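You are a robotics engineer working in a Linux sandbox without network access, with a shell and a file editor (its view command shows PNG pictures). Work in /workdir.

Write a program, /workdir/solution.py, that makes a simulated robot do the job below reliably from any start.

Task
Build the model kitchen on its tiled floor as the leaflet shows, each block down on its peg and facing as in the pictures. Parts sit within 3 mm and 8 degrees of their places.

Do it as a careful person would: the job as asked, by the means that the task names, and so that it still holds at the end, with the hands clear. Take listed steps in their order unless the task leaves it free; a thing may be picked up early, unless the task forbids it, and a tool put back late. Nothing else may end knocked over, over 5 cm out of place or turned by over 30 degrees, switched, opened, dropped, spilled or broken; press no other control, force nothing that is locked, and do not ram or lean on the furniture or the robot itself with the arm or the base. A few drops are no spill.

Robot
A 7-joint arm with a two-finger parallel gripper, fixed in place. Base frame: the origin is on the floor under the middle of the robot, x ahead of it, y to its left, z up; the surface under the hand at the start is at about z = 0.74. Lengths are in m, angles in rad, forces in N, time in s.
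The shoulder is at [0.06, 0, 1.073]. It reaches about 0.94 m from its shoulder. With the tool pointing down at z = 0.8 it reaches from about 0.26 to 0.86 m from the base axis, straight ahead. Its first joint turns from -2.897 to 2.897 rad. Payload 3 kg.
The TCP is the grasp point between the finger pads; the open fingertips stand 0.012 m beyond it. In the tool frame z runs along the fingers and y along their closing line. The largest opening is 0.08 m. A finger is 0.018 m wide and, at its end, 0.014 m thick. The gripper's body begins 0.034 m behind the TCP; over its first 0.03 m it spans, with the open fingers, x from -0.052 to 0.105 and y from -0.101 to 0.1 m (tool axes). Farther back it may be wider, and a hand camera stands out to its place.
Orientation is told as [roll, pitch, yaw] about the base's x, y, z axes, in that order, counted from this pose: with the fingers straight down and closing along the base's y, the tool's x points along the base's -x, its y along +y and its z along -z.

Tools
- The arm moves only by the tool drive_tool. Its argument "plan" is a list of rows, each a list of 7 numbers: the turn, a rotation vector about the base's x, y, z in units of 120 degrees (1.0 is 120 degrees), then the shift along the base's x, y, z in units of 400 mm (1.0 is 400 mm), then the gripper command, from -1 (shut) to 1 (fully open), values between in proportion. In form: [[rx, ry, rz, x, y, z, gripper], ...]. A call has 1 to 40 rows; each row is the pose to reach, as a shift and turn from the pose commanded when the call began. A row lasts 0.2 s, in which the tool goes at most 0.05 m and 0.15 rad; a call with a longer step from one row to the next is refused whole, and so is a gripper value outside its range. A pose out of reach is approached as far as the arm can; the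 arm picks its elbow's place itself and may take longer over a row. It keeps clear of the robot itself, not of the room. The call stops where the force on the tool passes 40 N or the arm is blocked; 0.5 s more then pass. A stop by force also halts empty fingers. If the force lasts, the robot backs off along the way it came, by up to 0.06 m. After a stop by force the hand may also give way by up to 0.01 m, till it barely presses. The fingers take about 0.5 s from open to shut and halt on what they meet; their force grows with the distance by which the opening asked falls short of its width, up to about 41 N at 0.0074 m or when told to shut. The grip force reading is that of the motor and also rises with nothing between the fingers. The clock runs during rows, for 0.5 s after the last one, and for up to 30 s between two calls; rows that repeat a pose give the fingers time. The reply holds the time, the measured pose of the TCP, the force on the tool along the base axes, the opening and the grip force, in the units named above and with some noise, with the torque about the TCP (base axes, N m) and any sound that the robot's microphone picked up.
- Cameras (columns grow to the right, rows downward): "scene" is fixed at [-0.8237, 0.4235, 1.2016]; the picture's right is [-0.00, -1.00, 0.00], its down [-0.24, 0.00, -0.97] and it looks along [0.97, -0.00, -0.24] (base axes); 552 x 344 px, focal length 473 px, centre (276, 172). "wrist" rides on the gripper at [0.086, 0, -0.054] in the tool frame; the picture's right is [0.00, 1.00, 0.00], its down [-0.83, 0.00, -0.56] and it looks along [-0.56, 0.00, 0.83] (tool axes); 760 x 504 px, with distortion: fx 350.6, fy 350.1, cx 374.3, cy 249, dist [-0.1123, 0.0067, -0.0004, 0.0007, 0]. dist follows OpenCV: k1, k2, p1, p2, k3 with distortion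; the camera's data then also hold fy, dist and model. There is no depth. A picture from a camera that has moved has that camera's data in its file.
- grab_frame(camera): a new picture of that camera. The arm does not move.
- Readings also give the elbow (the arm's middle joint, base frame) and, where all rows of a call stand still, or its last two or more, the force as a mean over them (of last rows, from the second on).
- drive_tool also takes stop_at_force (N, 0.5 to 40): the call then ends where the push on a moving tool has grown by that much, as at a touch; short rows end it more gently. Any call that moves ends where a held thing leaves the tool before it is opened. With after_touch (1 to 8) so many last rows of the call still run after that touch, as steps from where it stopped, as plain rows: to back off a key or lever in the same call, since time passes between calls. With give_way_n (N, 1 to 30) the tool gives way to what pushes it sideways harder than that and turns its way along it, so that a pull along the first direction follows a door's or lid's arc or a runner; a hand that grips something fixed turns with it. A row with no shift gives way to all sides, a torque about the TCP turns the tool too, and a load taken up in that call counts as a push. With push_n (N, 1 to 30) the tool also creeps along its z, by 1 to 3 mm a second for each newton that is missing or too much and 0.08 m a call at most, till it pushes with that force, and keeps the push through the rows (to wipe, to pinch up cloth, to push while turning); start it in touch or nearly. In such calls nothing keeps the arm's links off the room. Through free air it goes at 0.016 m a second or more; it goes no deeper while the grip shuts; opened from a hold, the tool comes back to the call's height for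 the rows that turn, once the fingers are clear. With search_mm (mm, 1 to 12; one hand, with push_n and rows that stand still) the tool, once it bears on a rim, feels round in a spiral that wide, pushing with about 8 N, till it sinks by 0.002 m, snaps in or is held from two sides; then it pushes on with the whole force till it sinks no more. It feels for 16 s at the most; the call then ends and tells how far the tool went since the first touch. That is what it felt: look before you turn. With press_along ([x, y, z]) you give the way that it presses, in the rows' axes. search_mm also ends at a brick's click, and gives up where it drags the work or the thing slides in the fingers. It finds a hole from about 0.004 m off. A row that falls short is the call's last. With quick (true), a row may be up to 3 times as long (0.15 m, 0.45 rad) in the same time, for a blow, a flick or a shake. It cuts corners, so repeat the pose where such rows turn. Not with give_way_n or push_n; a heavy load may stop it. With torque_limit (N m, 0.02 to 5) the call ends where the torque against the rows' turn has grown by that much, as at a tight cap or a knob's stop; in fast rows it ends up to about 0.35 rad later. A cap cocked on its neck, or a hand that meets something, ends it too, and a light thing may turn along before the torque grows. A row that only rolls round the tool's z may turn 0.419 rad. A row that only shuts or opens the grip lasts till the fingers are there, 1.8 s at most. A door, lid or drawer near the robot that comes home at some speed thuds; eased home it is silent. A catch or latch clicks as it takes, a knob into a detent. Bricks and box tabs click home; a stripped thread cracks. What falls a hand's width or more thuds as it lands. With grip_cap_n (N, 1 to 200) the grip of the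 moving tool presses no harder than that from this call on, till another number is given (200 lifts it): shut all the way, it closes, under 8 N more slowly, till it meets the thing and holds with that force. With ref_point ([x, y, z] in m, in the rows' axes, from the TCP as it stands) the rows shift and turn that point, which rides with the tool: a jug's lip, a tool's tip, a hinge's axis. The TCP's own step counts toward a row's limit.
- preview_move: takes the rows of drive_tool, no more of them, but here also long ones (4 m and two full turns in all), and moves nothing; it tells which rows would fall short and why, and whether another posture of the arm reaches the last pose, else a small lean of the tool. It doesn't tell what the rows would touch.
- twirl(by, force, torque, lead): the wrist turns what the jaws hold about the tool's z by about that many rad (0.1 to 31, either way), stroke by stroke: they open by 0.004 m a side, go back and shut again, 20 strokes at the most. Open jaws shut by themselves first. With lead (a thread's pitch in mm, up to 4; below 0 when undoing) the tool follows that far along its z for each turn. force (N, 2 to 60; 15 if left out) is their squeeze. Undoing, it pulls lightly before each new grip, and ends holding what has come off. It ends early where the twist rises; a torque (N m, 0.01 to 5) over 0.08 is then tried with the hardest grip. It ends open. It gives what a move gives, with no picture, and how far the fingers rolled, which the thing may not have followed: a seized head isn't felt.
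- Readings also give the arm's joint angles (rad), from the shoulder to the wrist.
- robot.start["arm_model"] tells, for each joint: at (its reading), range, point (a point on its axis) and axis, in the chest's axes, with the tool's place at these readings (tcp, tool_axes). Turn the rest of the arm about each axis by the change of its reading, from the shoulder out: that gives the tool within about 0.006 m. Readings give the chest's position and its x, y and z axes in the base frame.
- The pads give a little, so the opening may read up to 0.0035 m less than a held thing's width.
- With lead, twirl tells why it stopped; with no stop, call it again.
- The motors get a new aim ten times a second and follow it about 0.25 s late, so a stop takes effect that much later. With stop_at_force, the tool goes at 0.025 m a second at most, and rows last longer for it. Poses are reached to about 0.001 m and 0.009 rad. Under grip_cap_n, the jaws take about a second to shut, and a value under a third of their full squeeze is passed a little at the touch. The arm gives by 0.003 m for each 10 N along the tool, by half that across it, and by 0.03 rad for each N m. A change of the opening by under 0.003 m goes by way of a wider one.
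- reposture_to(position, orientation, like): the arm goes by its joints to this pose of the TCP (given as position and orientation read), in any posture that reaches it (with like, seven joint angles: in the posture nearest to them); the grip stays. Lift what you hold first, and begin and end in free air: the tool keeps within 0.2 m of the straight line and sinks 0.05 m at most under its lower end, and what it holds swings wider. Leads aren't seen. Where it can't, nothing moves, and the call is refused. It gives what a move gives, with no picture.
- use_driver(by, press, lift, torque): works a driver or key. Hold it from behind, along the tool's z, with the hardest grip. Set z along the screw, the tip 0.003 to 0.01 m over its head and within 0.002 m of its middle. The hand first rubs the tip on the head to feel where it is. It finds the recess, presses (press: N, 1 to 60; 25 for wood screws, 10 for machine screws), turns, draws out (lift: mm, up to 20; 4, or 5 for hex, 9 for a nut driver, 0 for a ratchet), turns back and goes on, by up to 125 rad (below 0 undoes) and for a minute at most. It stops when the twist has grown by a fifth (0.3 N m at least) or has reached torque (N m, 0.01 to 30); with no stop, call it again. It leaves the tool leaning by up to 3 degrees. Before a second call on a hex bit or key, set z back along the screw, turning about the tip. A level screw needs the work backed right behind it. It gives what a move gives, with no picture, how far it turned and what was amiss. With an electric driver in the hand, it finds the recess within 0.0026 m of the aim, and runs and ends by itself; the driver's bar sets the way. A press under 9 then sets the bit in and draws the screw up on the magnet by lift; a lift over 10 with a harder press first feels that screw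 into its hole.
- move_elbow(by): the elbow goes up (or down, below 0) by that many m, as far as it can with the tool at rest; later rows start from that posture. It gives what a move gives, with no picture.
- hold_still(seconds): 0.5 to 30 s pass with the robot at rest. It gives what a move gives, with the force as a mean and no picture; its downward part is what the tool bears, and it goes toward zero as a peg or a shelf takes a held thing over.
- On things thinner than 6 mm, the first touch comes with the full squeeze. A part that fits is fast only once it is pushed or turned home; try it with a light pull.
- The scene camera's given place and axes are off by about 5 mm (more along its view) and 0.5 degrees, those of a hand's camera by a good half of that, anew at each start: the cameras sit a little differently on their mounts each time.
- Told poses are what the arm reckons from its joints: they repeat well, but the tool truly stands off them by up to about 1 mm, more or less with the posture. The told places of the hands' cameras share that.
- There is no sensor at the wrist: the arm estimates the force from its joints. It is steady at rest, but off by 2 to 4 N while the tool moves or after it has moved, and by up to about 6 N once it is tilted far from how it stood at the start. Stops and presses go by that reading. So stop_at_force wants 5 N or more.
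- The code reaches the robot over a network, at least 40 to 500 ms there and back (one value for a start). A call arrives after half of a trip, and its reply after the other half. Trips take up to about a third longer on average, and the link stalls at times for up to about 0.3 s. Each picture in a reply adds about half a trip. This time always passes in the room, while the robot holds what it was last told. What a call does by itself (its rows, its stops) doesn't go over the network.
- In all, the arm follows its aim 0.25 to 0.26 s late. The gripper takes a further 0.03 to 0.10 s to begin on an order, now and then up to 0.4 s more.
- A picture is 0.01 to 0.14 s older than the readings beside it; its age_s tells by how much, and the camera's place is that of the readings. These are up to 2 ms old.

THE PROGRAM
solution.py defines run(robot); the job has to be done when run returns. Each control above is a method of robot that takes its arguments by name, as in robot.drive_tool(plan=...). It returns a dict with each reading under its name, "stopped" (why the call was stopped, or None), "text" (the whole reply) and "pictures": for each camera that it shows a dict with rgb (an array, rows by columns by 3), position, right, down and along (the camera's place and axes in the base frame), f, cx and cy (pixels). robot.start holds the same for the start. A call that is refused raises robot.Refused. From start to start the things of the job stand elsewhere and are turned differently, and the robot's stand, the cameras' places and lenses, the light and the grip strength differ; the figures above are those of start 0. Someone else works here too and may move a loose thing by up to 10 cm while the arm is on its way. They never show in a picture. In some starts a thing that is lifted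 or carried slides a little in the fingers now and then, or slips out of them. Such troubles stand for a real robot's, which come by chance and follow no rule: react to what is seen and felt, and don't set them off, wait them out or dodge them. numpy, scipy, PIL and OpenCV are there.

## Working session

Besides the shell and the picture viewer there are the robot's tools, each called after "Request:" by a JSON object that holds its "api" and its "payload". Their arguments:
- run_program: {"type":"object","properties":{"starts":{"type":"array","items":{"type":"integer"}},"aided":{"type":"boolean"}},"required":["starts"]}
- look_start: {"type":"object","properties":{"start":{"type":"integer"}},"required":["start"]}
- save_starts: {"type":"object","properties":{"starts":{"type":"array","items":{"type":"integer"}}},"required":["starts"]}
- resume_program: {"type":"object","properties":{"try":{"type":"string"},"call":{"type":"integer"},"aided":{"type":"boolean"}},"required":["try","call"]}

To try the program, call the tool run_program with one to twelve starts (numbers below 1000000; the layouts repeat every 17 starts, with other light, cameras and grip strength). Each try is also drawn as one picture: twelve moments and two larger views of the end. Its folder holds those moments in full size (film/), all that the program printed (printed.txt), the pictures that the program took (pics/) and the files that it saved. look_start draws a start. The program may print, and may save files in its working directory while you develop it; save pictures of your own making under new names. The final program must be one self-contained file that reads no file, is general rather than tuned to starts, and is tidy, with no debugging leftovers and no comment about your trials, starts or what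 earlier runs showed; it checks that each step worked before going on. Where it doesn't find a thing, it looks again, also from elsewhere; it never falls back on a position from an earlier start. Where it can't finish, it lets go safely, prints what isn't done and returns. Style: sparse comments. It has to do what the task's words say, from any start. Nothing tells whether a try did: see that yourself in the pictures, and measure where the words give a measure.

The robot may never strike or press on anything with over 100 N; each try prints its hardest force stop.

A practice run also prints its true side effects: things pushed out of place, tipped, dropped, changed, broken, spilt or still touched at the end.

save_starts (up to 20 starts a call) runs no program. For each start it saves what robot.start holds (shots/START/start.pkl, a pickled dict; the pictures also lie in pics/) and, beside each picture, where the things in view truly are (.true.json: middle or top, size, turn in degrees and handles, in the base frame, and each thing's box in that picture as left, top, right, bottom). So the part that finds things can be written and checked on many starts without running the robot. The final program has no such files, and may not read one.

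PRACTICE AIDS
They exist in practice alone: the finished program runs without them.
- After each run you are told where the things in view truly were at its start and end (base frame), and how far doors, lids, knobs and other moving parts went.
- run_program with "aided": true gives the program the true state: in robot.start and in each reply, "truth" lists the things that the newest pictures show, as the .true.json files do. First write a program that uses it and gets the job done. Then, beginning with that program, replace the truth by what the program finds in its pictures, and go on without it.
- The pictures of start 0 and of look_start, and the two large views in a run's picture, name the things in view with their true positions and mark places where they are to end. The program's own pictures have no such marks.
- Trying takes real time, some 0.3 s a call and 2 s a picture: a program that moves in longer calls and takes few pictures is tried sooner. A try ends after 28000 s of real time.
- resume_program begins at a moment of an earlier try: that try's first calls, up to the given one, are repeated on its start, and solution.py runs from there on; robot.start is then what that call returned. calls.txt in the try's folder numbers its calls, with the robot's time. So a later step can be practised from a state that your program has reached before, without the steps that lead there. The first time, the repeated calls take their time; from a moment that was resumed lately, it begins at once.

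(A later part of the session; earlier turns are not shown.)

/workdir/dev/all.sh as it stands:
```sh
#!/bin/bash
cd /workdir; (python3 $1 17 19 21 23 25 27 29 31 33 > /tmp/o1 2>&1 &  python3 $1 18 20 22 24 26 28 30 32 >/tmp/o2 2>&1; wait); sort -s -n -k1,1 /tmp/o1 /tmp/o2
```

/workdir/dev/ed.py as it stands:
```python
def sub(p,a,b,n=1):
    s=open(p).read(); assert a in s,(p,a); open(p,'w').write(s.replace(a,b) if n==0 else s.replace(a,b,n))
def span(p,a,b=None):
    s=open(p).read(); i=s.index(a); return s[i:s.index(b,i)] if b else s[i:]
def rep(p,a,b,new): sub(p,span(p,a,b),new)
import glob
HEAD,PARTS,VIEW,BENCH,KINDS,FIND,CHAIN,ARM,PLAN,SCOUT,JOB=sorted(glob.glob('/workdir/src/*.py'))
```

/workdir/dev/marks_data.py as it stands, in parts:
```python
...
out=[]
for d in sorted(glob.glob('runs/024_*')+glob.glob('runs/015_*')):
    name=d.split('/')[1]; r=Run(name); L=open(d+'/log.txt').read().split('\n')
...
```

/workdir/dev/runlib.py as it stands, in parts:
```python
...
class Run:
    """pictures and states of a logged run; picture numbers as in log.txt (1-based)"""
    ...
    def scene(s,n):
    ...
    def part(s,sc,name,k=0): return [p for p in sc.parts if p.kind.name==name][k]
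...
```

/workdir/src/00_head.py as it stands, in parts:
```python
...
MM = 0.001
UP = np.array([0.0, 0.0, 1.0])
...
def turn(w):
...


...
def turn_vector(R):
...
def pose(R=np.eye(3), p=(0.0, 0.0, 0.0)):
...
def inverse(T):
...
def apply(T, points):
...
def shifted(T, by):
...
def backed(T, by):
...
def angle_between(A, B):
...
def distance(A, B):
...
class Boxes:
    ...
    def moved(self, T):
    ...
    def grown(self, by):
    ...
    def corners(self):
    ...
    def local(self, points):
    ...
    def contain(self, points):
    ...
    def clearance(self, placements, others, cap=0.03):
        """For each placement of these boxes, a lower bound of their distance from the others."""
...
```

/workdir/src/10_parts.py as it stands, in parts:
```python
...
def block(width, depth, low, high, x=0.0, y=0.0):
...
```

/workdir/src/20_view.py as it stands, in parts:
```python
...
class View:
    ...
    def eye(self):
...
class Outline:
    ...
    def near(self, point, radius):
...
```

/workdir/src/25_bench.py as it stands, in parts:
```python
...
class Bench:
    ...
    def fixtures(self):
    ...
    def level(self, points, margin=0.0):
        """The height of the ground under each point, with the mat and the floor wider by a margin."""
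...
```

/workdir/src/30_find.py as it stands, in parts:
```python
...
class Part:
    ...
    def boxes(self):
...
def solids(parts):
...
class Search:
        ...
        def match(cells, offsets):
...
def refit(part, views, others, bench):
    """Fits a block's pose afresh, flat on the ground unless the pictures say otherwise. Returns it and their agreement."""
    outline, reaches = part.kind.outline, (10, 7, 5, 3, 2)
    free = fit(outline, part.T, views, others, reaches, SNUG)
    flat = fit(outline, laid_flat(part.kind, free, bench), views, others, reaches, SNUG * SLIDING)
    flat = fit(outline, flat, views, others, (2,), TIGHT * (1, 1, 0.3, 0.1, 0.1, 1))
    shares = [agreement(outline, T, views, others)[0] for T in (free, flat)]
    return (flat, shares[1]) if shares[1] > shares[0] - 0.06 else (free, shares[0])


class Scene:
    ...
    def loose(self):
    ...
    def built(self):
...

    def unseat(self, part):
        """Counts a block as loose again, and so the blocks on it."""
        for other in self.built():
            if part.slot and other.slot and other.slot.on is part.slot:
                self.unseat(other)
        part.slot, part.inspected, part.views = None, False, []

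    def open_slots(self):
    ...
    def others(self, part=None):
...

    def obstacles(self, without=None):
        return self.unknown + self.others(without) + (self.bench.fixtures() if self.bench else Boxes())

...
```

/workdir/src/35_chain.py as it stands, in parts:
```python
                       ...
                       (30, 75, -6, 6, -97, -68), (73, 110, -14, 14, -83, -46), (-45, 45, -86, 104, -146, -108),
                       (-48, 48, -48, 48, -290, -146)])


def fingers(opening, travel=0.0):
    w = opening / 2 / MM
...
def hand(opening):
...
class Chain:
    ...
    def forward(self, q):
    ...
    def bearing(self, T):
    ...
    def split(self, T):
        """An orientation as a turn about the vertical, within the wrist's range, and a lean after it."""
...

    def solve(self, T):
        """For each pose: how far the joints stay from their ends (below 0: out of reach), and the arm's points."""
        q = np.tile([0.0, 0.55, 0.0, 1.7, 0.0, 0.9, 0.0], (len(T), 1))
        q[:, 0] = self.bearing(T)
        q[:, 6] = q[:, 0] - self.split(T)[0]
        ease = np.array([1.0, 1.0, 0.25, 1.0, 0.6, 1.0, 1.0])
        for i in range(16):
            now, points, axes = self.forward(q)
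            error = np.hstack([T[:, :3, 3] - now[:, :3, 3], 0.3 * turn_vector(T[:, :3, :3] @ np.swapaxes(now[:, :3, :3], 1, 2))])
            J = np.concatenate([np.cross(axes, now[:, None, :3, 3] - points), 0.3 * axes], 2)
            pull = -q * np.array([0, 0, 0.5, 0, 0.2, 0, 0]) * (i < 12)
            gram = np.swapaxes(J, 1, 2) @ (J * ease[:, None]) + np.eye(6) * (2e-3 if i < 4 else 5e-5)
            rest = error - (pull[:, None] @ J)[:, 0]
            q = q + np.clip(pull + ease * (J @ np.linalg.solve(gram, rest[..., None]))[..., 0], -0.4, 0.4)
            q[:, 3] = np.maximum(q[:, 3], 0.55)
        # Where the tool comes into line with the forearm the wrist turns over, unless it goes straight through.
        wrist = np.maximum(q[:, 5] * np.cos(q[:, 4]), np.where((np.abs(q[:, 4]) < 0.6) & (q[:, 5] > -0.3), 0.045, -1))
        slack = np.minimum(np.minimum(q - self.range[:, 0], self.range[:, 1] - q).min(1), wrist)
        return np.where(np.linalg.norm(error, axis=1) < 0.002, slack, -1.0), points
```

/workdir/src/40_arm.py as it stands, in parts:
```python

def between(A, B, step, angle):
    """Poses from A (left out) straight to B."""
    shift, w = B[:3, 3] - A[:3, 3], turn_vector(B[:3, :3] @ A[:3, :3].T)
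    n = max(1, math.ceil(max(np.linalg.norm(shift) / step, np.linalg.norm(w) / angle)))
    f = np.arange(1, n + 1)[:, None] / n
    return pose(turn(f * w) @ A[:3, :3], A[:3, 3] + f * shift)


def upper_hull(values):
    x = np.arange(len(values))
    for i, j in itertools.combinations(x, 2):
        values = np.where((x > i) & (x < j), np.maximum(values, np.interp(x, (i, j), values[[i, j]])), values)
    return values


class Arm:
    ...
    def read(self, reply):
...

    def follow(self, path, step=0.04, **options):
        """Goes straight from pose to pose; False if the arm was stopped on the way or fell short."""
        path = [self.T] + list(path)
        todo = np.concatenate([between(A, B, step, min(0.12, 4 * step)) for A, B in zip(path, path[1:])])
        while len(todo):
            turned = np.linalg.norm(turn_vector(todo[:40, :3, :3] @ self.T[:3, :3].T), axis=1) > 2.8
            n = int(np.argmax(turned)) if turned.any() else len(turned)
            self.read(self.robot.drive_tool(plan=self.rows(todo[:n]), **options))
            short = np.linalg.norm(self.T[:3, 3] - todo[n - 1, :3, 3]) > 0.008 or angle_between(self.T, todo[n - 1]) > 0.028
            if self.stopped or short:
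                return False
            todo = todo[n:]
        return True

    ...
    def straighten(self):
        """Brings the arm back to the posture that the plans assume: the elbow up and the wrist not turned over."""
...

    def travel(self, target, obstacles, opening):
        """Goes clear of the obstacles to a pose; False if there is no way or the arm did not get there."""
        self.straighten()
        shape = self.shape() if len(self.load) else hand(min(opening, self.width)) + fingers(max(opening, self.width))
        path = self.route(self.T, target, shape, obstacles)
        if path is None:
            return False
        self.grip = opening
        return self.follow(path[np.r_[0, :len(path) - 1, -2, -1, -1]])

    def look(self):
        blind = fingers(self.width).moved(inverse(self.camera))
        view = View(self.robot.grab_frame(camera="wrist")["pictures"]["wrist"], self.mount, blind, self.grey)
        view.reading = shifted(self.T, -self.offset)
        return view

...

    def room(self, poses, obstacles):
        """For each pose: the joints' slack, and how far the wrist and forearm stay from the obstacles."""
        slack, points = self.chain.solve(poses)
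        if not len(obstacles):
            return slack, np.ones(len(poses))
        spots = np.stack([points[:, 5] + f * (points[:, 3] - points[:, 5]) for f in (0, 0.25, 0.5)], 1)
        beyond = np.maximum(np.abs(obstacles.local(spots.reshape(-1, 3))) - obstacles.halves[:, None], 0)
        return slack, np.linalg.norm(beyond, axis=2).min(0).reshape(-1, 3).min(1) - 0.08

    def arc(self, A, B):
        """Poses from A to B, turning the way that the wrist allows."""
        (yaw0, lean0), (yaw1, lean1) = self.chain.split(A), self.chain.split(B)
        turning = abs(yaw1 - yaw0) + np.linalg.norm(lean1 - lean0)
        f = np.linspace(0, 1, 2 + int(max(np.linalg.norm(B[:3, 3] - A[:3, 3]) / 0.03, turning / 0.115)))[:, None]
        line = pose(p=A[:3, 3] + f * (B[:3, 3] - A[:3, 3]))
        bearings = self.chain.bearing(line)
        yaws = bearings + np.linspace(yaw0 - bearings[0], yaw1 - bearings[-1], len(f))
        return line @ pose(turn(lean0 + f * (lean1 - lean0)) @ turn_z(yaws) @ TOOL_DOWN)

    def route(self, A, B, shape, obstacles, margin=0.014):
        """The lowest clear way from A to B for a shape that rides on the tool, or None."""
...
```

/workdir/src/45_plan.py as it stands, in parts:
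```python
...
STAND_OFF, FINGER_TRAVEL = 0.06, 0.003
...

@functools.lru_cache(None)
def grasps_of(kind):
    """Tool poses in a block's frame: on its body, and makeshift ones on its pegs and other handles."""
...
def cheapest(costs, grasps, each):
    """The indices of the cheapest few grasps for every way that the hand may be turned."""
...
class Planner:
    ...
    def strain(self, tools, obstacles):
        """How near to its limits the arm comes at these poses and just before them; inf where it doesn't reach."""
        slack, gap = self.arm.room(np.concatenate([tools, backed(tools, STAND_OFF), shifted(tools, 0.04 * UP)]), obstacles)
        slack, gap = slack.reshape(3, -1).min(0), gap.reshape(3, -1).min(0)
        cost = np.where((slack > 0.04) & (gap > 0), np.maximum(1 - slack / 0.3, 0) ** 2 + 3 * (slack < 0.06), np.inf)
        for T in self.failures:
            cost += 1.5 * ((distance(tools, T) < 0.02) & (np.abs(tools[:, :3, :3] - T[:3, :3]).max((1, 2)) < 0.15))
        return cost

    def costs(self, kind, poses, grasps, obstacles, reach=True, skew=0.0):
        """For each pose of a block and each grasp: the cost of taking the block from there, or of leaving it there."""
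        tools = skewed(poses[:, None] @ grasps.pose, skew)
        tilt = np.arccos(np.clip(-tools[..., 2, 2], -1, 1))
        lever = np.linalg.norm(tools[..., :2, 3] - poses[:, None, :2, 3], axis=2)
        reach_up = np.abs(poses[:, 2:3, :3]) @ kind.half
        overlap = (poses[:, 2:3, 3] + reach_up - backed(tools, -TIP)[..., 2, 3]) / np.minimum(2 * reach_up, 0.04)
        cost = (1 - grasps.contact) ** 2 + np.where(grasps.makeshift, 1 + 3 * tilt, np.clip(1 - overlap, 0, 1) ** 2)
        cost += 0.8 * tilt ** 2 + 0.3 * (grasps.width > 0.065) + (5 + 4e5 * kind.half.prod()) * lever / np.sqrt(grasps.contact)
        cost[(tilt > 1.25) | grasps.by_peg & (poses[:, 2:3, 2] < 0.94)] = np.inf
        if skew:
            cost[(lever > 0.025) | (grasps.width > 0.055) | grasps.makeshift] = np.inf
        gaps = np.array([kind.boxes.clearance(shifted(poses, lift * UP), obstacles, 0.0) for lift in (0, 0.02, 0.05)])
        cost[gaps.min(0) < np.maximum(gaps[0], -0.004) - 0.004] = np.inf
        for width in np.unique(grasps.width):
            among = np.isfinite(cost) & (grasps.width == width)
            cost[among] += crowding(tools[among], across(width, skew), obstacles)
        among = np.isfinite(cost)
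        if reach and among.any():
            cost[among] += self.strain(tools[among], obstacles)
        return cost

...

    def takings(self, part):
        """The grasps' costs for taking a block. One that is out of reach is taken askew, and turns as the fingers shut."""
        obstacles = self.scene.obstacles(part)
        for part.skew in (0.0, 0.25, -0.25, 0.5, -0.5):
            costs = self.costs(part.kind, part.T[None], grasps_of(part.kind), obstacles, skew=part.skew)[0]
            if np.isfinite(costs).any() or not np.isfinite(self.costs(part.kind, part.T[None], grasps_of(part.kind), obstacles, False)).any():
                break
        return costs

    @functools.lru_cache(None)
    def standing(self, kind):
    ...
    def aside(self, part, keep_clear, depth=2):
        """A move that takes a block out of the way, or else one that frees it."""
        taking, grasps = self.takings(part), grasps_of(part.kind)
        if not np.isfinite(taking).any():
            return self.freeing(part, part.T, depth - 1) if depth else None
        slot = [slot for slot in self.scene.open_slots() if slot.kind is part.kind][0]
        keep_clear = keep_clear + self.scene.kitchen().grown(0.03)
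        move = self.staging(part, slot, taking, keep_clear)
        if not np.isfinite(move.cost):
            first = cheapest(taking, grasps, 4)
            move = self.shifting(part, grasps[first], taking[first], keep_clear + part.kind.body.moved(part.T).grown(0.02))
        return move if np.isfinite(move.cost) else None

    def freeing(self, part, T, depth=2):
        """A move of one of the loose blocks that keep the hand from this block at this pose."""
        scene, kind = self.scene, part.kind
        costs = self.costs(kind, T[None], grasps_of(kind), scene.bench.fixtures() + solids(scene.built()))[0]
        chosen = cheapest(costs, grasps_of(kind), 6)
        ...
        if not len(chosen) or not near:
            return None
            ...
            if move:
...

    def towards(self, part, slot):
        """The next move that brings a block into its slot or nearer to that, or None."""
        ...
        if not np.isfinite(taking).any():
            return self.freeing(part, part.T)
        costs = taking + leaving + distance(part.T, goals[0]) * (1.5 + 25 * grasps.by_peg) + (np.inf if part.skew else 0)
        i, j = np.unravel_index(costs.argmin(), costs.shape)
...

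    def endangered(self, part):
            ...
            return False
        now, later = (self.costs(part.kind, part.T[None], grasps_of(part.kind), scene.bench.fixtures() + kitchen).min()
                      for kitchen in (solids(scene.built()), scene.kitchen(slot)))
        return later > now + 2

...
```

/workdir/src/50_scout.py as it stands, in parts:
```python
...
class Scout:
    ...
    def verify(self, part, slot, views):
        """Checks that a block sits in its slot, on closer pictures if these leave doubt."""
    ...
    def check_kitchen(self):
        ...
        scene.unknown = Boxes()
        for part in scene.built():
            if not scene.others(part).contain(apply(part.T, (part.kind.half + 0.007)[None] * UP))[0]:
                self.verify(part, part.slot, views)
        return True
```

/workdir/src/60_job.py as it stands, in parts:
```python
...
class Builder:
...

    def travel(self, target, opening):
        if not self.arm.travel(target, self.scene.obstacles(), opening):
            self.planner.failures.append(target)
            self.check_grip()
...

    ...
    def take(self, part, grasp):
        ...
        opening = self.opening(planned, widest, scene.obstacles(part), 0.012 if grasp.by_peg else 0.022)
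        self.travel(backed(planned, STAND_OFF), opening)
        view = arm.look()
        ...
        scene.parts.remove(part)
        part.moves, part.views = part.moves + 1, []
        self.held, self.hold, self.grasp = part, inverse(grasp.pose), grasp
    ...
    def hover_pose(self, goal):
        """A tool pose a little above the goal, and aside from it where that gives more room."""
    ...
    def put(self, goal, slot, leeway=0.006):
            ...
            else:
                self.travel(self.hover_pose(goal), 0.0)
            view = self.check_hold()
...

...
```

```bash
cd /workdir; sed -n 722,790p runs/024_start62/log.txt | cut -c1-200; grep -n -E '^#' runs/024_start62/log.txt | sed -n '/^8[0-9][0-9]:/p;/^9[0-9][0-9]:/p' | cut -c1-150
```

```text
# creep [-0.  -0.2 -0.5]
# check_hold  =>  share 0.75 d [0.6 0.5 0.3] rot [-0.   0.6 -0.2]
# put (-30.5,-50.0,25.5 y-0.0 t0.0) slot
  453 t=996 cpu=223 n=8  [0.3528, 0.4216, 0.847] w 0.0129 F [-0.8, 0.5, -0.4] q 0.8 0.3 0.1 2.4 -0.1 0.5 0.2  
  454 pic 117
# check_hold  =>  share 0.83 d [0.7 0.5 0.3] rot [ 0.1  0.6 -0.2]
  455 t=998 cpu=224 n=4 {'stop_at_force': 8} [0.353, 0.4215, 0.8374] w 0.0129 F [-0.6, -0.1, -1.7] q 0.8 0.3 0.1 2.4 -0.1 0.5 0.2  
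  456 t=1000 cpu=224 n=4 {'stop_at_force': 8} [0.345, 0.4295, 0.8373] w 0.0129 F [0.2, -1.6, -1.5] q 0.8 0.3 0.1 2.3 -0.1 0.5 0.3  
  457 t=1001 cpu=224 n=2  [0.3452, 0.4296, 0.838] w 0.0129 F [0.2, -1.0, 0.0] q 0.8 0.3 0.1 2.3 -0.1 0.5 0.3  
  458 t=1002 cpu=224 n=2  [0.3455, 0.4304, 0.8378] w 0.0129 F [-0.6, -0.7, -1.1] q 0.8 0.3 0.1 2.3 -0.1 0.5 0.3  
  459 t=1004 cpu=224 n=2  [0.3455, 0.4304, 0.8378] w 0.0129 F [-0.8, -0.6, -0.9] q 0.8 0.3 0.1 2.3 -0.1 0.5 0.3  
  460 t=1006 cpu=224 n=16 {'stop_at_force': 7} [0.3454, 0.4305, 0.8283] w 0.0129 F [-0.2, 0.3, 3.3] q 0.8 0.3 0.1 2.3 -0.1 0.5 0.3 stopped in row 10: the force on the tool changed by as much as was as
# lower (-30.7,-49.8,26.1 y-0.1 t0.1) => -0.0006 (-30.8,-49.2,25.4 y-0.4 t0.3)
  461 t=1007 cpu=224 n=1  [0.3442, 0.4307, 0.8283] w 0.019 F [-1.0, 0.9, 0.7] q 0.9 0.3 0.1 2.3 -0.1 0.5 0.3  
  462 t=1009 cpu=224 n=6  [0.3443, 0.4299, 0.8886] w 0.019 F [-0.8, 0.1, -1.2] q 0.8 0.2 0.1 2.4 -0.1 0.6 0.3  
  463 pic 118
# misfit <island unit (-30.5,-50.0,25.5 y-0.0 t0.0) riv0>  => (-30.4,-49.9,24.4 y-0.7 t0.5) 0.8147 0.0014 
# inspect <island unit (367.0,199.7,10.3 y-116.6 t0.2) riv1>
  464 t=1015 cpu=224 n=21  [0.7931, 0.3036, 0.8407] w 0.0802 F [-1.1, 0.0, -0.6] q 0.2 1.0 0.2 1.3 0.2 0.7 -1.0  
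  465 pic 119
#     refit (365.7,201.2,10.3 y-117.3 t0.4) 0.8157
#     refit (366.8,199.8,11.0 y-117.1 t0.0) 0.6740
#     orient island unit [ -0.   12.5  31.2  43.1 111.6]
# take <island unit (366.9,199.6,11.3 y-117.3 t0.6) riv0> grasp(w46 c1.00 at[1. 0. 3.] z[-0.26  0.   -0.97] x[-1.   0.   0.3])
  466 t=1026 cpu=228 n=28  [0.7858, 0.3205, 0.8372] w 0.068 F [0.1, 0.3, -0.7] q 0.2 1.0 0.4 1.3 -0.5 0.7 -2.8  
  467 pic 120
# creep [-0.3 -0.1  0.6]
#     refit (366.6,200.0,10.6 y-116.8 t0.0) 0.7699
#     refit (366.7,200.1,10.9 y-116.8 t0.0) 0.7099
  468 t=1028 cpu=228 n=1  [0.7866, 0.3196, 0.8317] w 0.068 F [-0.5, -0.2, -0.4] q 0.2 1.0 0.4 1.3 -0.5 0.7 -2.8  
  469 t=1031 cpu=228 n=13 {'stop_at_force': 8} [0.7999, 0.3241, 0.7833] w 0.068 F [-0.8, -0.3, -0.1] q 0.2 1.2 0.3 1.1 -0.5 0.7 -2.8  
  470 t=1032 cpu=228 n=3 {'stop_at_force': 8} [0.8004, 0.3237, 0.779] w 0.068 F [-0.9, -0.9, -0.2] q 0.2 1.2 0.3 1.1 -0.5 0.7 -2.8  
  471 t=1034 cpu=228 n=1  [0.8005, 0.3235, 0.7791] w 0.0456 F [-0.9, -1.0, -0.5] q 0.2 1.2 0.3 1.1 -0.5 0.7 -2.8  
  472 t=1036 cpu=228 n=4  [0.8006, 0.3238, 0.8035] w 0.0456 F [-1.0, 1.7, -1.8] q 0.2 1.1 0.4 1.1 -0.5 0.7 -2.8  
  473 pic 121
# creep [-0.1  0.3  0.6]
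# check_hold  =>  share 0.76 d [0.3 0.6 0.5] rot [ 0.2 -0.2 -0.1]
# put (240.4,120.5,10.5 y180.0 t0.0) None
  474 t=1041 cpu=229 n=18  [0.6564, 0.3594, 0.7976] w 0.0456 F [-0.1, -0.5, 0.2] q 0.6 0.8 0.0 1.6 -0.4 0.7 -1.5  
  475 pic 122
# check_hold  =>  share 0.67 d [0.3 0.6 0.5] rot [ 0.2 -0.3 -0.1]
  476 t=1043 cpu=229 n=4 {'stop_at_force': 8} [0.6565, 0.359, 0.7875] w 0.0456 F [-0.9, 0.4, -0.5] q 0.6 0.8 0.0 1.6 -0.4 0.7 -1.4  
  477 t=1044 cpu=229 n=1 {'stop_at_force': 8} [0.6553, 0.3593, 0.7874] w 0.0456 F [0.6, 0.0, -1.1] q 0.6 0.8 0.0 1.6 -0.4 0.7 -1.4  
  478 t=1048 cpu=229 n=16 {'stop_at_force': 7} [0.6588, 0.3634, 0.7831] w 0.0456 F [-0.5, 0.5, -1.8] q 0.6 0.8 0.0 1.6 -0.4 0.7 -1.4 stopped in row 13: the arm was blocked (forearm on something outsid
  479 t=1050 cpu=229 n=13 {'stop_at_force': 7} [0.6632, 0.3681, 0.7855] w 0.0456 F [-1.1, 0.0, -1.4] q 0.6 0.8 0.0 1.6 -0.4 0.7 -1.4 stopped in row 8: the arm was blocked (forearm on something outside
# lower (240.4,120.5,10.5 y180.0 t0.0) => 0.0066 (239.6,132.2,17.1 y-179.7 t2.2)
# !! put the island unit did not go down
  480 t=1052 cpu=229 n=7 {'stop_at_force': 8} [0.6627, 0.3672, 0.8136] w 0.0456 F [-1.6, 1.3, -2.1] q 0.6 0.8 0.0 1.6 -0.4 0.7 -1.4  
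# set_down 
  481 pic 123
# check_hold  =>  share 0.72 d [0.3 0.5 0.5] rot [ 0.3 -0.2 -0.1]
# put (240.5,-19.5,10.5 y120.0 t0.0) None 0.0150
  482 t=1061 cpu=234 n=17  [0.558, 0.2599, 0.7969] w 0.0456 F [-1.3, -0.2, 0.0] q 0.6 0.6 -0.1 2.0 -0.2 0.8 -0.6  
  483 pic 124
# check_hold  =>  share 0.72 d [0.2 0.5 0.4] rot [ 0.3  0.5 -0.1]
  484 t=1063 cpu=234 n=4 {'stop_at_force': 8} [0.5579, 0.2603, 0.7883] w 0.0456 F [0.2, 0.9, 0.5] q 0.6 0.6 -0.1 2.0 -0.2 0.7 -0.6  
  485 t=1064 cpu=234 n=1 {'stop_at_force': 8} [0.558, 0.2602, 0.7873] w 0.0456 F [-0.7, 1.1, 0.3] q 0.6 0.6 -0.1 2.0 -0.2 0.7 -0.6  
  486 t=1067 cpu=234 n=16 {'stop_at_force': 7} [0.5576, 0.26, 0.7794] w 0.0456 F [-0.3, 0.6, 2.0] q 0.6 0.6 -0.1 2.0 -0.2 0.7 -0.6 stopped in row 9: the force on the tool changed by as much as was ask
# lower (240.5,-19.5,10.5 y120.0 t0.0) => 0.0005 (240.5,-19.7,11.0 y119.8 t0.1)
  487 t=1068 cpu=234 n=1  [0.5576, 0.2599, 0.7794] w 0.0578 F [-1.2, 0.4, 1.4] q 0.6 0.6 -0.1 2.0 -0.2 0.7 -0.6  
  488 t=1070 cpu=234 n=6  [0.5618, 0.2742, 0.8376] w 0.0578 F [-0.2, -1.1, -0.5] q 0.6 0.5 -0.1 2.0 -0.2 0.9 -0.6  
  489 pic 125
# recover 
  490 t=1072 cpu=234 n=3  [0.5616, 0.2745, 0.9334] w 0.0578 F [0.0, -0.9, 0.6] q 0.6 0.3 -0.1 2.0 -0.2 1.0 -0.7  
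  491 t=1077 cpu=234 n=21  [0.6107, 0.4318, 0.9836] w 0.0798 F [-0.1, -0.5, 1.6] q 0.8 0.8 -0.2 1.1 0.1 1.6 0.9  
  492 pic 126
  493 t=1082 cpu=234 n=16  [0.5803, 0.3434, 0.9834] w 0.0798 F [-1.4, 0.5, 0.8] q 0.7 0.4 -0.1 1.7 -0.1 1.1 -0.0  
  494 pic 127
  495 t=1085 cpu=235 n=10  [0.6416, 0.2817, 0.9839] w 0.0798 F [-0.3, 0.0, 1.3] q 0.5 0.5 -0.1 1.6 0.1 1.3 -0.5  
800:# <island unit (240.8,-19.9,10.2 y119.4 t0.0) riv0>
801:# take <island unit (240.8,-19.9,10.2 y119.4 t0.0) riv0> grasp(w50 c1.00 at[ 0. -0.  3.] z[ 0.  0. -1.] x[ 0. -1. -0.])
804:#     refit (240.9,-20.7,10.7 y119.2 t0.0) 0.7045
805:#     refit (241.0,-20.5,10.9 y119.0 t0.0) 0.6422
812:# check_hold  =>  share 0.78 d [-0.7  0.5  0.4] rot [ 0.1  0.2 -0.2]
813:# put (240.5,-19.5,10.5 y-90.0 t0.0) None
817:# check_hold  =>  share 0.70 d [-0.5  0.6  0.4] rot [-0.1  0.6 -0.2]
821:# lower (240.5,-19.5,10.5 y-90.0 t0.0) => 0.0008 (240.4,-18.5,11.3 y-90.0 t0.2)
825:#     refit (240.7,-19.7,10.5 y-89.8 t0.0) 0.7175
826:#     refit (240.7,-19.7,10.5 y-89.8 t0.0) 0.7175
827:# take <island unit (240.7,-19.7,10.5 y-89.8 t0.0) riv0> grasp(w46 c1.00 at[0. 0. 9.] z[ 0.  0. -1.] x[1. 0. 0.])
830:#     refit (240.0,-19.6,10.2 y-90.0 t0.0) 0.8188
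831:#     refit (240.2,-19.7,10.7 y-90.3 t0.0) 0.7263
838:# check_hold  =>  share 0.71 d [-0.5  0.5  0.2] rot [-0.  -0.2 -0.2]
839:# put (20.5,-50.0,25.5 y-0.0 t0.0) slot
842:# check_hold  =>  share 0.77 d [-0.5  0.5  0.2] rot [-0.1  0.  -0.3]
846:# lower (20.5,-49.6,26.4 y-0.1 t0.2) => -0.0004 (20.5,-49.4,26.0 y0.1 t0.6)
850:# misfit <island unit (20.5,-50.0,25.5 y-0.0 t0.0) riv0>  => (20.4,-49.9,24.8 y0.0 t0.2) 0.9148 0.0008 
851:# inspect <island top (-305.6,221.5,-13.7 y1.4 t11.4) riv0>
854:#     refit (-307.2,223.2,-14.6 y1.8 t10.9) 0.7995
855:#     refit (-306.3,222.2,-18.7 y1.3 t0.0) 0.6363
856:#     orient island top [ -0.  177.9 178.  179.1]
857:# take <island top (-305.4,221.6,-17.9 y1.4 t0.4) riv0> grasp(w7 c0.07 P at[ 47. -15.  20.] z[ 0.    0.26 -0.97] x[0.  1.  0.3])
860:# creep [-0.7 -0.   0.3]
861:#     refit (-305.5,222.0,-13.4 y1.5 t10.9) 0.9307
862:#     refit (-305.5,221.9,-13.4 y1.5 t11.0) 0.9313
863:# !! take the island top lies otherwise than it seemed
866:# recover 
880:# update  [-0.54585807 -0.0581542 ] [-0.06585807  0.42      ] => None missing []
881:# <scale (320.9,-123.7,-10.2 y53.9 t33.2) riv6>
882:# <tap (434.3,-66.9,-8.6 y-51.0 t2.6) riv23>
883:# <island top (-305.6,221.8,-14.4 y1.5 t10.8) riv0>
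884:# inspect <island top (-305.6,221.8,-14.4 y1.5 t10.8) riv0>
887:#     refit (-306.1,222.2,-13.8 y1.8 t11.4) 0.7628
888:#     refit (-305.8,221.7,-13.5 y1.6 t11.4) 0.6960
889:#     orient island top [ -0.  134.1 134.9 137.2]
891:# recover 
903:# creep [-0.2  0.6  0.1]
907:# update  [-0.54619222 -0.05843294] [-0.06619222  0.42      ] => None missing []
908:# <scale (320.9,-123.7,-10.2 y53.9 t33.2) riv6>
909:# <tap (434.3,-66.9,-8.6 y-51.0 t2.6) riv23>
910:# <island top (-305.5,221.7,-14.3 y1.5 t10.8) riv0>
911:# inspect <island top (-305.5,221.7,-14.3 y1.5 t10.8) riv0>
914:#     refit (-306.3,222.4,-13.5 y1.4 t11.4) 0.7969
915:#     refit (-304.8,222.4,-18.8 y1.1 t0.0) 0.6349
916:#     orient island top [ -0.  129.8 133.2 133.3]
917:# take <island top (-304.6,221.9,-18.3 y1.5 t0.4) riv0> grasp(w7 c0.07 P at[ 47. -15.  20.] z[ 0.    0.26 -0.97] x[0.  1.  0.3])
921:#     refit (-305.5,222.1,-13.3 y1.6 t11.1) 0.9298
922:#     refit (-305.5,222.1,-13.3 y1.6 t11.2) 0.9298
923:# !! take the island top lies otherwise than it seemed
925:# take <island top (-305.5,222.1,-13.3 y1.6 t11.2) riv0> grasp(w7 c0.05 P at[ 47. -18.  21.] z[ 0.    0.5  -0.87] x[0.  0.9 0.5])
928:# creep [-0.2 -0.3  0.6]
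929:#     refit (-305.1,222.1,-13.4 y1.5 t11.2) 0.9469
930:#     refit (-305.3,222.1,-13.4 y1.5 t11.1) 0.9318
938:# creep [-0.2  0.4  0.6]
939:# check_hold  =>  share 0.84 d [ 0.3  0.5 -0.1] rot [-0.1 -0.   0.3]
940:# put (-329.6,120.1,-9.5 y-30.0 t0.0) None
943:# check_hold  =>  share 0.88 d [0.3 0.6 0. ] rot [-0.2 -0.2  0.3]
947:# lower (-329.6,120.1,-9.5 y-30.0 t0.0) => 0.0003 (-329.6,120.8,-9.2 y-29.9 t0.2)
951:# creep [ 0.1 -0.6  0.7]
952:#     refit (-330.0,120.6,-9.3 y-29.9 t0.0) 0.9603
953:#     refit (-330.0,120.6,-9.3 y-29.9 t0.0) 0.9603
954:# take <island top (-330.0,120.6,-9.3 y-29.9 t0.0) riv0> grasp(w54 c0.50 at[53.  0.  8.] z[ 0.  0. -1.] x[1. 0. 0.])
957:#     refit (-331.1,120.7,-9.4 y-29.9 t0.0) 0.9183
958:#     refit (-330.3,120.5,-9.0 y-29.9 t0.1) 0.8932
965:# creep [-0.1  0.1  0.6]
966:# check_hold  =>  share 0.82 d [-1.2  0.8  0.1] rot [-0.   0.2 -0.4]
967:# put (-30.5,-50.0,56.5 y-0.0 t0.0) slot
970:# check_hold  =>  share 0.83 d [-1.4  0.8  0.2] rot [ 0.1  0.1 -0.4]
975:# lower (-30.5,-49.7,57.2 y0.0 t0.2) => -0.0006 (-30.0,-49.5,56.5 y-0.1 t0.3)
979:# misfit <island top (-30.5,-50.0,56.5 y-0.0 t0.0) riv0>  => (-30.3,-49.9,56.3 y-0.1 t0.3) 0.9189 0.0005 
980:# inspect <tap (434.3,-66.9,-8.6 y-51.0 t2.6) riv23>
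983:# creep [-0.3  0.6  0.3]
987:# creep [ 0.1 -0.5  0. ]
991:#     find_small 1.0582 <tap (434.1,-65.3,-8.5 y-51.7 t1.9) riv23>
992:#     refind_small (434.1,-65.4,-8.5 y-51.7 t1.9) 0.6746
993:#     orient tap [-0.   8.8  9.   9.1 23.5]
997:#     refit (434.8,-65.8,-9.1 y-49.0 t0.0) 0.8337
998:#     refit (434.1,-65.1,-8.7 y-50.4 t0.0) 0.6664
999:#     orient tap [-0.  11.4 12.1 12.4 31.9]
```

```bash
cd /workdir; cat > dev/drift.py <<'E'
exec(open('dev/runlib.py').read())
import re
def step(ch,q,T,W,lam,it=2):
    for _ in range(it):
        now,points,axes=ch.forward(q[None]); now,points,axes=now[0],points[0],axes[0]
        e=np.r_[T[:3,3]-now[:3,3],.3*turn_vector(T[:3,:3]@now[:3,:3].T)]
        J=np.hstack([np.cross(axes,now[:3,3]-points),.3*axes])
        q=q+W*(J@np.linalg.solve(J.T@(J*W[:,None])+lam*np.eye(6),e))
    return q
cases=[]
for name in ('024_start56','024_start62','024_start55','024_start60'):
    r=Run(name); L=open(r.dir+'/log.txt').read().split('\n'); q=None; last=None; between_=[]
    for l in L:
        m=re.match(r'\s+\d+ pic (\d+)',l)
        if m:
            n=int(m.group(1))
            if last and between_ and all('{' not in b and 'stopped' not in b for b in between_[1:]) and ('{' not in between_[0] or "'by'" in between_[0]) and n>20:
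                qs=[np.array(re.search(r' q ((?:[-\d.]+ ){7})',b).group(1).split(),float) for b in between_]
                cases.append((r,last[0],n,qs[0] if "'by'" in between_[0] else last[1],qs[-1]))
            last=(n,q); between_=[]
        elif ' q ' in l and not l.startswith('#'):
            q=np.array(re.search(r' q ((?:[-\d.]+ ){7})',l).group(1).split(),float); between_.append(l)
print(len(cases))
arm=cases[0][0].arm(30); 
for W in ([1,1,1,1,1,1,1],[1,1,1,1,1,1,2],[1,1,1,1,2,2,2],[1,1,1,1,1,1,.6]):
    W=np.array(W,float); err=[]; dr=[]
    for r,a,b,q0,q1 in cases[::2]:
        A,B=r.states[a]['T'],r.states[b]['T']; q=step(arm.chain,q0,A,W,1e-5,4)
        for T in arm.arc(A,B): q=step(arm.chain,q,T,W,1e-5)
        err.append(q[2]-q1[2]); dr.append(q1[2]-q0[2])
    print(W,np.percentile(np.abs(err),(50,90,97,100)).round(2),'drift',np.percentile(np.abs(dr),(50,90,100)).round(2), np.polyfit(dr,err,1).round(2))
E
python3 dev/drift.py
```

```text
381
[1. 1. 1. 1. 1. 1. 1.] [0.03 0.13 0.24 1.44] drift [0.2 0.7 1.1] [0.04 0.02]
[1. 1. 1. 1. 1. 1. 2.] [0.09 0.25 0.35 1.43] drift [0.2 0.7 1.1] [-0.26  0.01]
[1. 1. 1. 1. 2. 2. 2.] [0.07 0.23 0.36 1.42] drift [0.2 0.7 1.1] [-0.28  0.01]
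[1.  1.  1.  1.  1.  1.  0.6] [0.13 0.36 0.58 1.46] drift [0.2 0.7 1.1] [0.35 0.02]
```

```bash
cd /workdir; cat > dev/forearm.py <<'E'
exec(open('dev/runlib.py').read())
import re
src=open('dev/drift.py').read(); exec(src[src.index('def step'):src.index('cases=[]')])
F=np.array([(0,0,.055),(0,.08,.052),(.07,.085,.05),(.14,.06,.055),(.2,.02,.065),(.3,0,.075)])
rows=[]
for d in sorted(glob.glob('runs/024_*'))+['runs/015_start44']:
    name=d.split('/')[1]; r=Run(name); arm=r.arm(30); ch=arm.chain; n=0
    for l in open(r.dir+'/log.txt'):
        m=re.match(r'\s+\d+ pic (\d+)',l)
        if m: n=int(m.group(1)); sc=r.scene(n) if n>20 else None; obs=sc and solids(sc.built())+sc.bench.leaflet
        elif n>20 and ' q ' in l and not l.startswith('#'):
            q=np.array(re.search(r' q ((?:[-\d.]+ ){7})',l).group(1).split(),float)
            p=np.array(re.search(r'\[([-\d., ]+)\] w',l).group(1).split(','),float)
            T=ch.forward(q[None])[0][0]; near=[r.states[k]['T'] for k in (n,n+1) if k in r.states and angle_between(r.states[k]['T'],T)<.2]
            if not near: continue
            q=step(ch,q,pose(near[0][:3,:3],p),np.ones(7),1e-5,3)
            _,pts,ax=ch.forward(q[None]); pts,ax=pts[0],ax[0]
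            up=ax[4]*np.sign(ax[4]@(pts[3]-pts[5]))
            spots=pts[5]+F[:,:1]*up+F[:,1:2]*ax[5]
            dd=np.linalg.norm(np.maximum(np.abs(obs.local(spots))-obs.halves[:,None],0),axis=2)
            g=dd.min(0)-F[:,2]
            rows.append((g.min(),name[-2:],l.split()[0],(g*1000).round(),'leaflet' if dd[:,g.argmin()].argmin()==len(obs)-1 else '','BLOCKED' if 'forearm' in l else ''))
print(np.sign(ax[4]@(pts[3]-pts[5])), np.linalg.norm(pts[4]-pts[5]))
rows.sort(key=lambda r:r[0]); seen=set()
for r in rows:
    key=(r[1],int(r[2])//8,r[5])
    if (r[0]<.022 and key not in seen) or r[5]: print(*r[1:]); seen.add(key)
E
python3 dev/forearm.py
```

```text
-1.0 0.0
44 701 [ 78.  11. -13.  37.  98. 183.]  
60 445 [ 61.  -3. -13.  52. 113. 195.]  
54 857 [ 50.  -9.  50. 117. 178. 264.]  
54 854 [ 54.  -5.  25.  86. 145. 228.]  
60 438 [ 66.  -2.   3.  67. 128. 209.]  
67 665 [ 52.   0.  35.  85. 138. 222.]  
67 664 [ 52.   1.  35.  85. 138. 222.]  BLOCKED
62 478 [ 37.   3.  70. 137. 193. 284.]  BLOCKED
56 530 [ 42.   4.  45. 100. 156. 237.]  
62 479 [ 39.   4.  68. 135. 191. 282.]  BLOCKED
56 537 [ 62.   5.  55. 120. 180. 268.]  BLOCKED
67 663 [ 57.   6.  47.  98. 152. 236.]  
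56 538 [ 65.   6.  55. 119. 179. 267.]  BLOCKED
58 704 [ 24.   7.  65. 126. 182. 270.]  
56 536 [ 60.   7.  58. 125. 185. 273.]  
44 757 [ 73.   7.  55. 119. 181. 263.]  
55 589 [ 33.   8.  76. 141. 196. 287.]  
51 471 [ 82.   8.  46. 112. 173. 257.]  
62 476 [ 42.   8.  76. 144. 199. 291.]  
67 713 [ 43.   9.  77. 143. 198. 290.]  
51 540 [ 49.  11.  80. 146. 202. 294.]  
58 703 [ 27.  11.  70. 130. 186. 273.]  
66 481 [ 65.  12.  78. 146. 204. 295.]  
44 685 [ 50.  39.  13.  35.  74. 144.]  
44 695 [ 88.  14.  42. 105. 165. 252.]  BLOCKED
51 453 [ 73.  17.  63. 126. 183. 272.]  
52 582 [ 52.  17.  85. 153. 212. 303.]  
62 581 [ 17.  73.  79.  93. 118. 191.]  
66 628 [ 63.  19.  87. 156. 214. 306.]  
65 707 [108.  35.  21.  63. 121. 201.]  
66 471 [ 41.  22.  79. 133. 184. 271.]  
66 472 [ 41.  22.  79. 134. 184. 272.]  
58 505 [ 31.  22.  75. 129. 180. 268.]  
58 524 [ 36.  22.  75. 127. 178. 262.]  
```

```bash
cd /workdir
python3 - <<'E'
exec(open('dev/ed.py').read())
sub(CHAIN,"""                       (-48, 48, -48, 48, -290, -146)])
""","""                       (-48, 48, -48, 48, -290, -146)])
# Balls round the forearm: back from the wrist, along the wrist's axis, and their radius.
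FOREARM = MM * np.array([(0, 0, 60), (0, 80, 58), (35, 83, 56), (70, 85, 55), (140, 60, 60), (200, 20, 70), (300, 0, 80)])
""")
rep(CHAIN,"    def solve(self, T):","\n\ndef between",'''    def step(self, q, T, ease=np.ones(7), pull=np.zeros(7), damping=5e-5):
        """Joint angles that come nearer to the poses by the least change, and how far off the given ones were."""
        now, points, axes = self.forward(q)
        error = np.hstack([T[:, :3, 3] - now[:, :3, 3], 0.3 * turn_vector(T[:, :3, :3] @ np.swapaxes(now[:, :3, :3], 1, 2))])
        J = np.concatenate([np.cross(axes, now[:, None, :3, 3] - points), 0.3 * axes], 2)
        gram = np.swapaxes(J, 1, 2) @ (J * ease[:, None]) + np.eye(6) * damping
        rest = error + ((pull * q)[:, None] @ J)[:, 0]
        change = ease * (J @ np.linalg.solve(gram, rest[..., None]))[..., 0] - pull * q
        return q + np.clip(change, -0.4, 0.4), np.linalg.norm(error, axis=1)

    def solve(self, T):
        """For each pose, with the elbow up: how far the joints stay from their ends (below 0: out of reach), and their angles."""
        q = np.tile([0.0, 0.55, 0.0, 1.7, 0.0, 0.9, 0.0], (len(T), 1))
        q[:, 0] = self.bearing(T)
        q[:, 6] = q[:, 0] - self.split(T)[0]
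        ease, pull = np.array([(1, 1, 0.25, 1, 0.6, 1, 1), (0, 0, 0.5, 0, 0.2, 0, 0)])
        for i in range(16):
            q, error = self.step(q, T, ease, pull * (i < 12), 2e-3 if i < 4 else 5e-5)
            q[:, 3] = np.maximum(q[:, 3], 0.55)
        # Where the tool comes into line with the forearm the wrist turns over, unless it goes straight through.
        wrist = np.maximum(q[:, 5] * np.cos(q[:, 4]), np.where((np.abs(q[:, 4]) < 0.6) & (q[:, 5] > -0.3), 0.045, -1))
        slack = np.minimum(np.minimum(q - self.range[:, 0], self.range[:, 1] - q).min(1), wrist)
        return np.where(error < 0.002, slack, -1.0), q

    def trace(self, joints, poses):
        """The joint angles as they are and at each pose of a path; the elbow drifts as the arm follows it."""
        q = [joints[None]]
        for T in poses[:, None]:
            q.append(self.step(self.step(q[-1], T)[0], T)[0])
        return np.concatenate(q)

    def forearm_gap(self, q, obstacles):
        _, points, axes = self.forward(q)
        gaps = np.ones(len(q))
        for back, aside, radius in FOREARM:
            beyond = np.abs(obstacles.local(points[:, 5] - back * axes[:, 4] + aside * axes[:, 5])) - obstacles.halves[:, None]
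            gaps = np.minimum(gaps, np.linalg.norm(np.maximum(beyond, 0), axis=2).min(0, initial=1) - radius)
        return gaps
''')
rep(ARM if 'def between' in open(ARM).read() else CHAIN,"def between","def upper_hull",'''def between(A, B, step, angle):
    """Poses from A (left out) straight to B."""
    shift, w = B[:3, 3] - A[:3, 3], turn_vector(B[:3, :3] @ A[:3, :3].T)
    n = max(1, math.ceil(max(np.linalg.norm(shift) / step, np.linalg.norm(w) / angle) - 0.1))
    f = np.arange(1, n + 1)[:, None] / n
    return pose(turn(f * w) @ A[:3, :3], A[:3, 3] + f * shift)


''')
sub(ARM,'''    def follow(self, path, step=0.04, **options):
        """Goes straight from pose to pose; False if the arm was stopped on the way or fell short."""
        path = [self.T] + list(path)
        todo = np.concatenate([between(A, B, step, min(0.12, 4 * step)) for A, B in zip(path, path[1:])])
''','''    def steps(self, path, step=0.04):
        return np.concatenate([between(A, B, step, min(0.12, 4 * step)) for A, B in zip([self.T, *path], path)])

    def follow(self, path, step=0.04, **options):
        """Goes straight from pose to pose; False if the arm was stopped on the way or fell short."""
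        todo = self.steps(path, step)
''')
rep(ARM,"    def travel(self","    def look(self",'''    def travel(self, target, obstacles, opening, onward=None):
        """Goes clear of the obstacles to a pose, in a posture that lets it go on to another; False if it did not get there."""
        self.straighten()
        shape = self.shape() if len(self.load) else hand(min(opening, self.width)) + fingers(max(opening, self.width))
        path = self.route(self.T, target, shape, obstacles)
        if path is None:
            return False
        self.grip, todo = opening, self.steps(path[np.r_[0, :len(path) - 1, -2, -1, -1]])
        for _ in range(4):
            gaps = self.chain.forearm_gap(self.chain.trace(self.joints, np.array([*todo, target if onward is None else onward])), obstacles)
            clear = gaps > min(0.006, gaps[0] - 0.002)
            if clear.all():
                return self.follow(todo)
            n = max(clear.argmin() - 4, 0)
            if n and not self.follow(todo[:n]):
                break
            todo = todo[n:]
            self.read(self.robot.move_elbow(by=0.3))
        return False

''')
rep(ARM,"    def room(self","    def arc(self",'''    def room(self, poses, obstacles):
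        """For each pose: the joints' slack, and the forearm's room to spare."""
        slack, joints = self.chain.solve(poses)
        return slack, self.chain.forearm_gap(joints, obstacles) - 0.012

''')
sub(PLAN,"""        cost = np.where((slack > 0.04) & (gap > 0), np.maximum(1 - slack / 0.3, 0) ** 2 + 3 * (slack < 0.06), np.inf)
""","""        cost = np.maximum(1 - slack / 0.3, 0) ** 2 + 3 * (slack < 0.06) + 2 * np.maximum(1 - gap / 0.03, 0) ** 2
        cost[(slack < 0.04) | (gap < 0)] = np.inf
""")
sub(PLAN,"""            cost[(lever > 0.025) | (grasps.width > 0.055) | grasps.makeshift] = np.inf
""","""            cost[(lever > 0.025) | (grasps.width > 0.055) | grasps.makeshift] = np.inf
            among = np.isfinite(cost)
            swung = shifted((tools @ inverse(grasps.pose))[among], 0.004 * UP)
            cost[among] += np.where(kind.body.clearance(swung, obstacles, 0.0) < -0.002, np.inf, 0)
""")
rep(PLAN,"    def takings(self","    @functools.lru_cache(None)\n    def standing",'''    def takings(self, part):
        """The grasps' costs for taking a block. One that is out of reach is taken askew, and turns as the fingers shut."""
        costs = functools.partial(self.costs, part.kind, part.T[None], grasps_of(part.kind))
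        for part.skew in (0.0, 0.25, -0.25, 0.5, -0.5):
            found = costs(self.scene.obstacles(part), skew=part.skew)[0]
            if np.isfinite(found).any() or np.isfinite(costs(self.scene.fixed(part), skew=part.skew)).any():
                break
        return found

''')
sub(PLAN,"return self.freeing(part, part.T, depth - 1) if depth else None","return self.freeing(part, part.T, part.skew, depth - 1) if depth else None")
sub(PLAN,"        slot = [slot for slot in self.scene.open_slots() if slot.kind is part.kind][0]\n        keep_clear","        slot = part.slot or [slot for slot in self.scene.open_slots() if slot.kind is part.kind][0]\n        keep_clear")
rep(PLAN,"    def freeing(self","    def towards",'''    def freeing(self, part, T, skew=0.0, depth=2):
        """A move of one of the loose blocks that keep the hand from this block at this pose."""
        scene, kind, grasps = self.scene, part.kind, grasps_of(part.kind)
        costs = self.costs(kind, T[None], grasps, scene.fixed(part), skew=skew)[0]
        chosen = cheapest(costs, grasps, 6)
        near = [other for other in scene.loose() if other is not part and distance(other.T, T) < 0.3]
        if not len(chosen) or not near:
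            return None
        blocks = np.array([~np.isfinite(self.costs(kind, T[None], grasps[chosen], other.boxes, skew=skew)[0]) for other in near])
        order = np.argsort(costs[chosen] + 3 * blocks.sum(0))
        for k in dict.fromkeys(k for column in blocks.T[order] for k in np.flatnonzero(column)):
            move = self.aside(near[k], kind.body.moved(T).grown(0.1), depth)
            if move:
                return move
        return None

    def unbuilding(self, part):
        """A move that takes a built block off again, if that alone keeps the hand from this loose one."""
        for other in self.scene.uppermost():
            if np.isfinite(self.costs(part.kind, part.T[None], grasps_of(part.kind), self.scene.fixed(other))).any():
                self.safe.clear()
                return self.aside(other, part.boxes.grown(0.1))
        return None

''')
sub(PLAN,"""            return self.freeing(part, part.T)
""","""            return self.freeing(part, part.T, part.skew) or self.unbuilding(part)
""")
sub(PLAN,"""        now, later = (self.costs(part.kind, part.T[None], grasps_of(part.kind), scene.bench.fixtures() + kitchen).min()
                      for kitchen in (solids(scene.built()), scene.kitchen(slot)))
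""","""        now, later = (self.costs(part.kind, part.T[None], grasps_of(part.kind), obstacles).min()
                      for obstacles in (scene.fixed(), scene.fixed() + scene.kitchen(slot)))
""")
sub(FIND,"""    def unseat(self, part):""","""    def uppermost(self):
        return [part for part in self.built() if not self.others(part).contain(apply(part.T, (part.kind.half + 0.007)[None] * UP))[0]]

    def unseat(self, part):""")
sub(FIND,"""    def obstacles(self, without=None):""","""    def fixed(self, without=None):
        return self.bench.fixtures() + solids(part for part in self.built() if part is not without)

    def obstacles(self, without=None):""")
sub(SCOUT,"""        for part in scene.built():
            if not scene.others(part).contain(apply(part.T, (part.kind.half + 0.007)[None] * UP))[0]:
                self.verify(part, part.slot, views)
""","""        for part in scene.uppermost():
            self.verify(part, part.slot, views)
""")
sub(FIND,"""    return (flat, shares[1]) if shares[1] > shares[0] - 0.06 else (free, shares[0])""","""    corners = part.kind.body.moved(flat).corners()
    sunk = (bench.level(corners, -0.003) - corners[:, 2]).max() > 0.005
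    return (flat, shares[1]) if shares[1] > shares[0] - 0.06 and not sunk else (free, shares[0])""")
sub(JOB,"part.moves, part.views = part.moves + 1, []","part.moves, part.views, part.slot = part.moves + 1, [], None")
sub(JOB,"    def travel(self, target, opening):\n        if not self.arm.travel(target, self.scene.obstacles(), opening):\n            self.planner.failures.append(target)",
"    def travel(self, target, opening, onward):\n        if not self.arm.travel(target, self.scene.obstacles(), opening, onward):\n            self.planner.failures.append(onward)")
sub(JOB,"self.travel(backed(planned, STAND_OFF), opening)","self.travel(backed(planned, STAND_OFF), opening, planned)")
sub(JOB,"self.travel(self.hover_pose(goal), 0.0)","self.travel(self.hover_pose(goal), 0.0, goal @ inverse(self.hold))")
E
grep -n "uppermost\|def between" src/*.py; (dev/all.sh dev/plan.py > /tmp/plan.out 2>&1 &) ; sleep 5; echo started
```

```text
src/40_arm.py:3:def between(A, B, step, angle):
src/50_scout.py:248:        """Looks over the finished kitchen; True if the uppermost blocks, and so all, are still in their places."""
startedTraceback (most recent call last):
  File "<stdin>", line 7, in <module>
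  File "<string>", line 5, in rep
  File "<string>", line 4, in span
ValueError: substring not found
```

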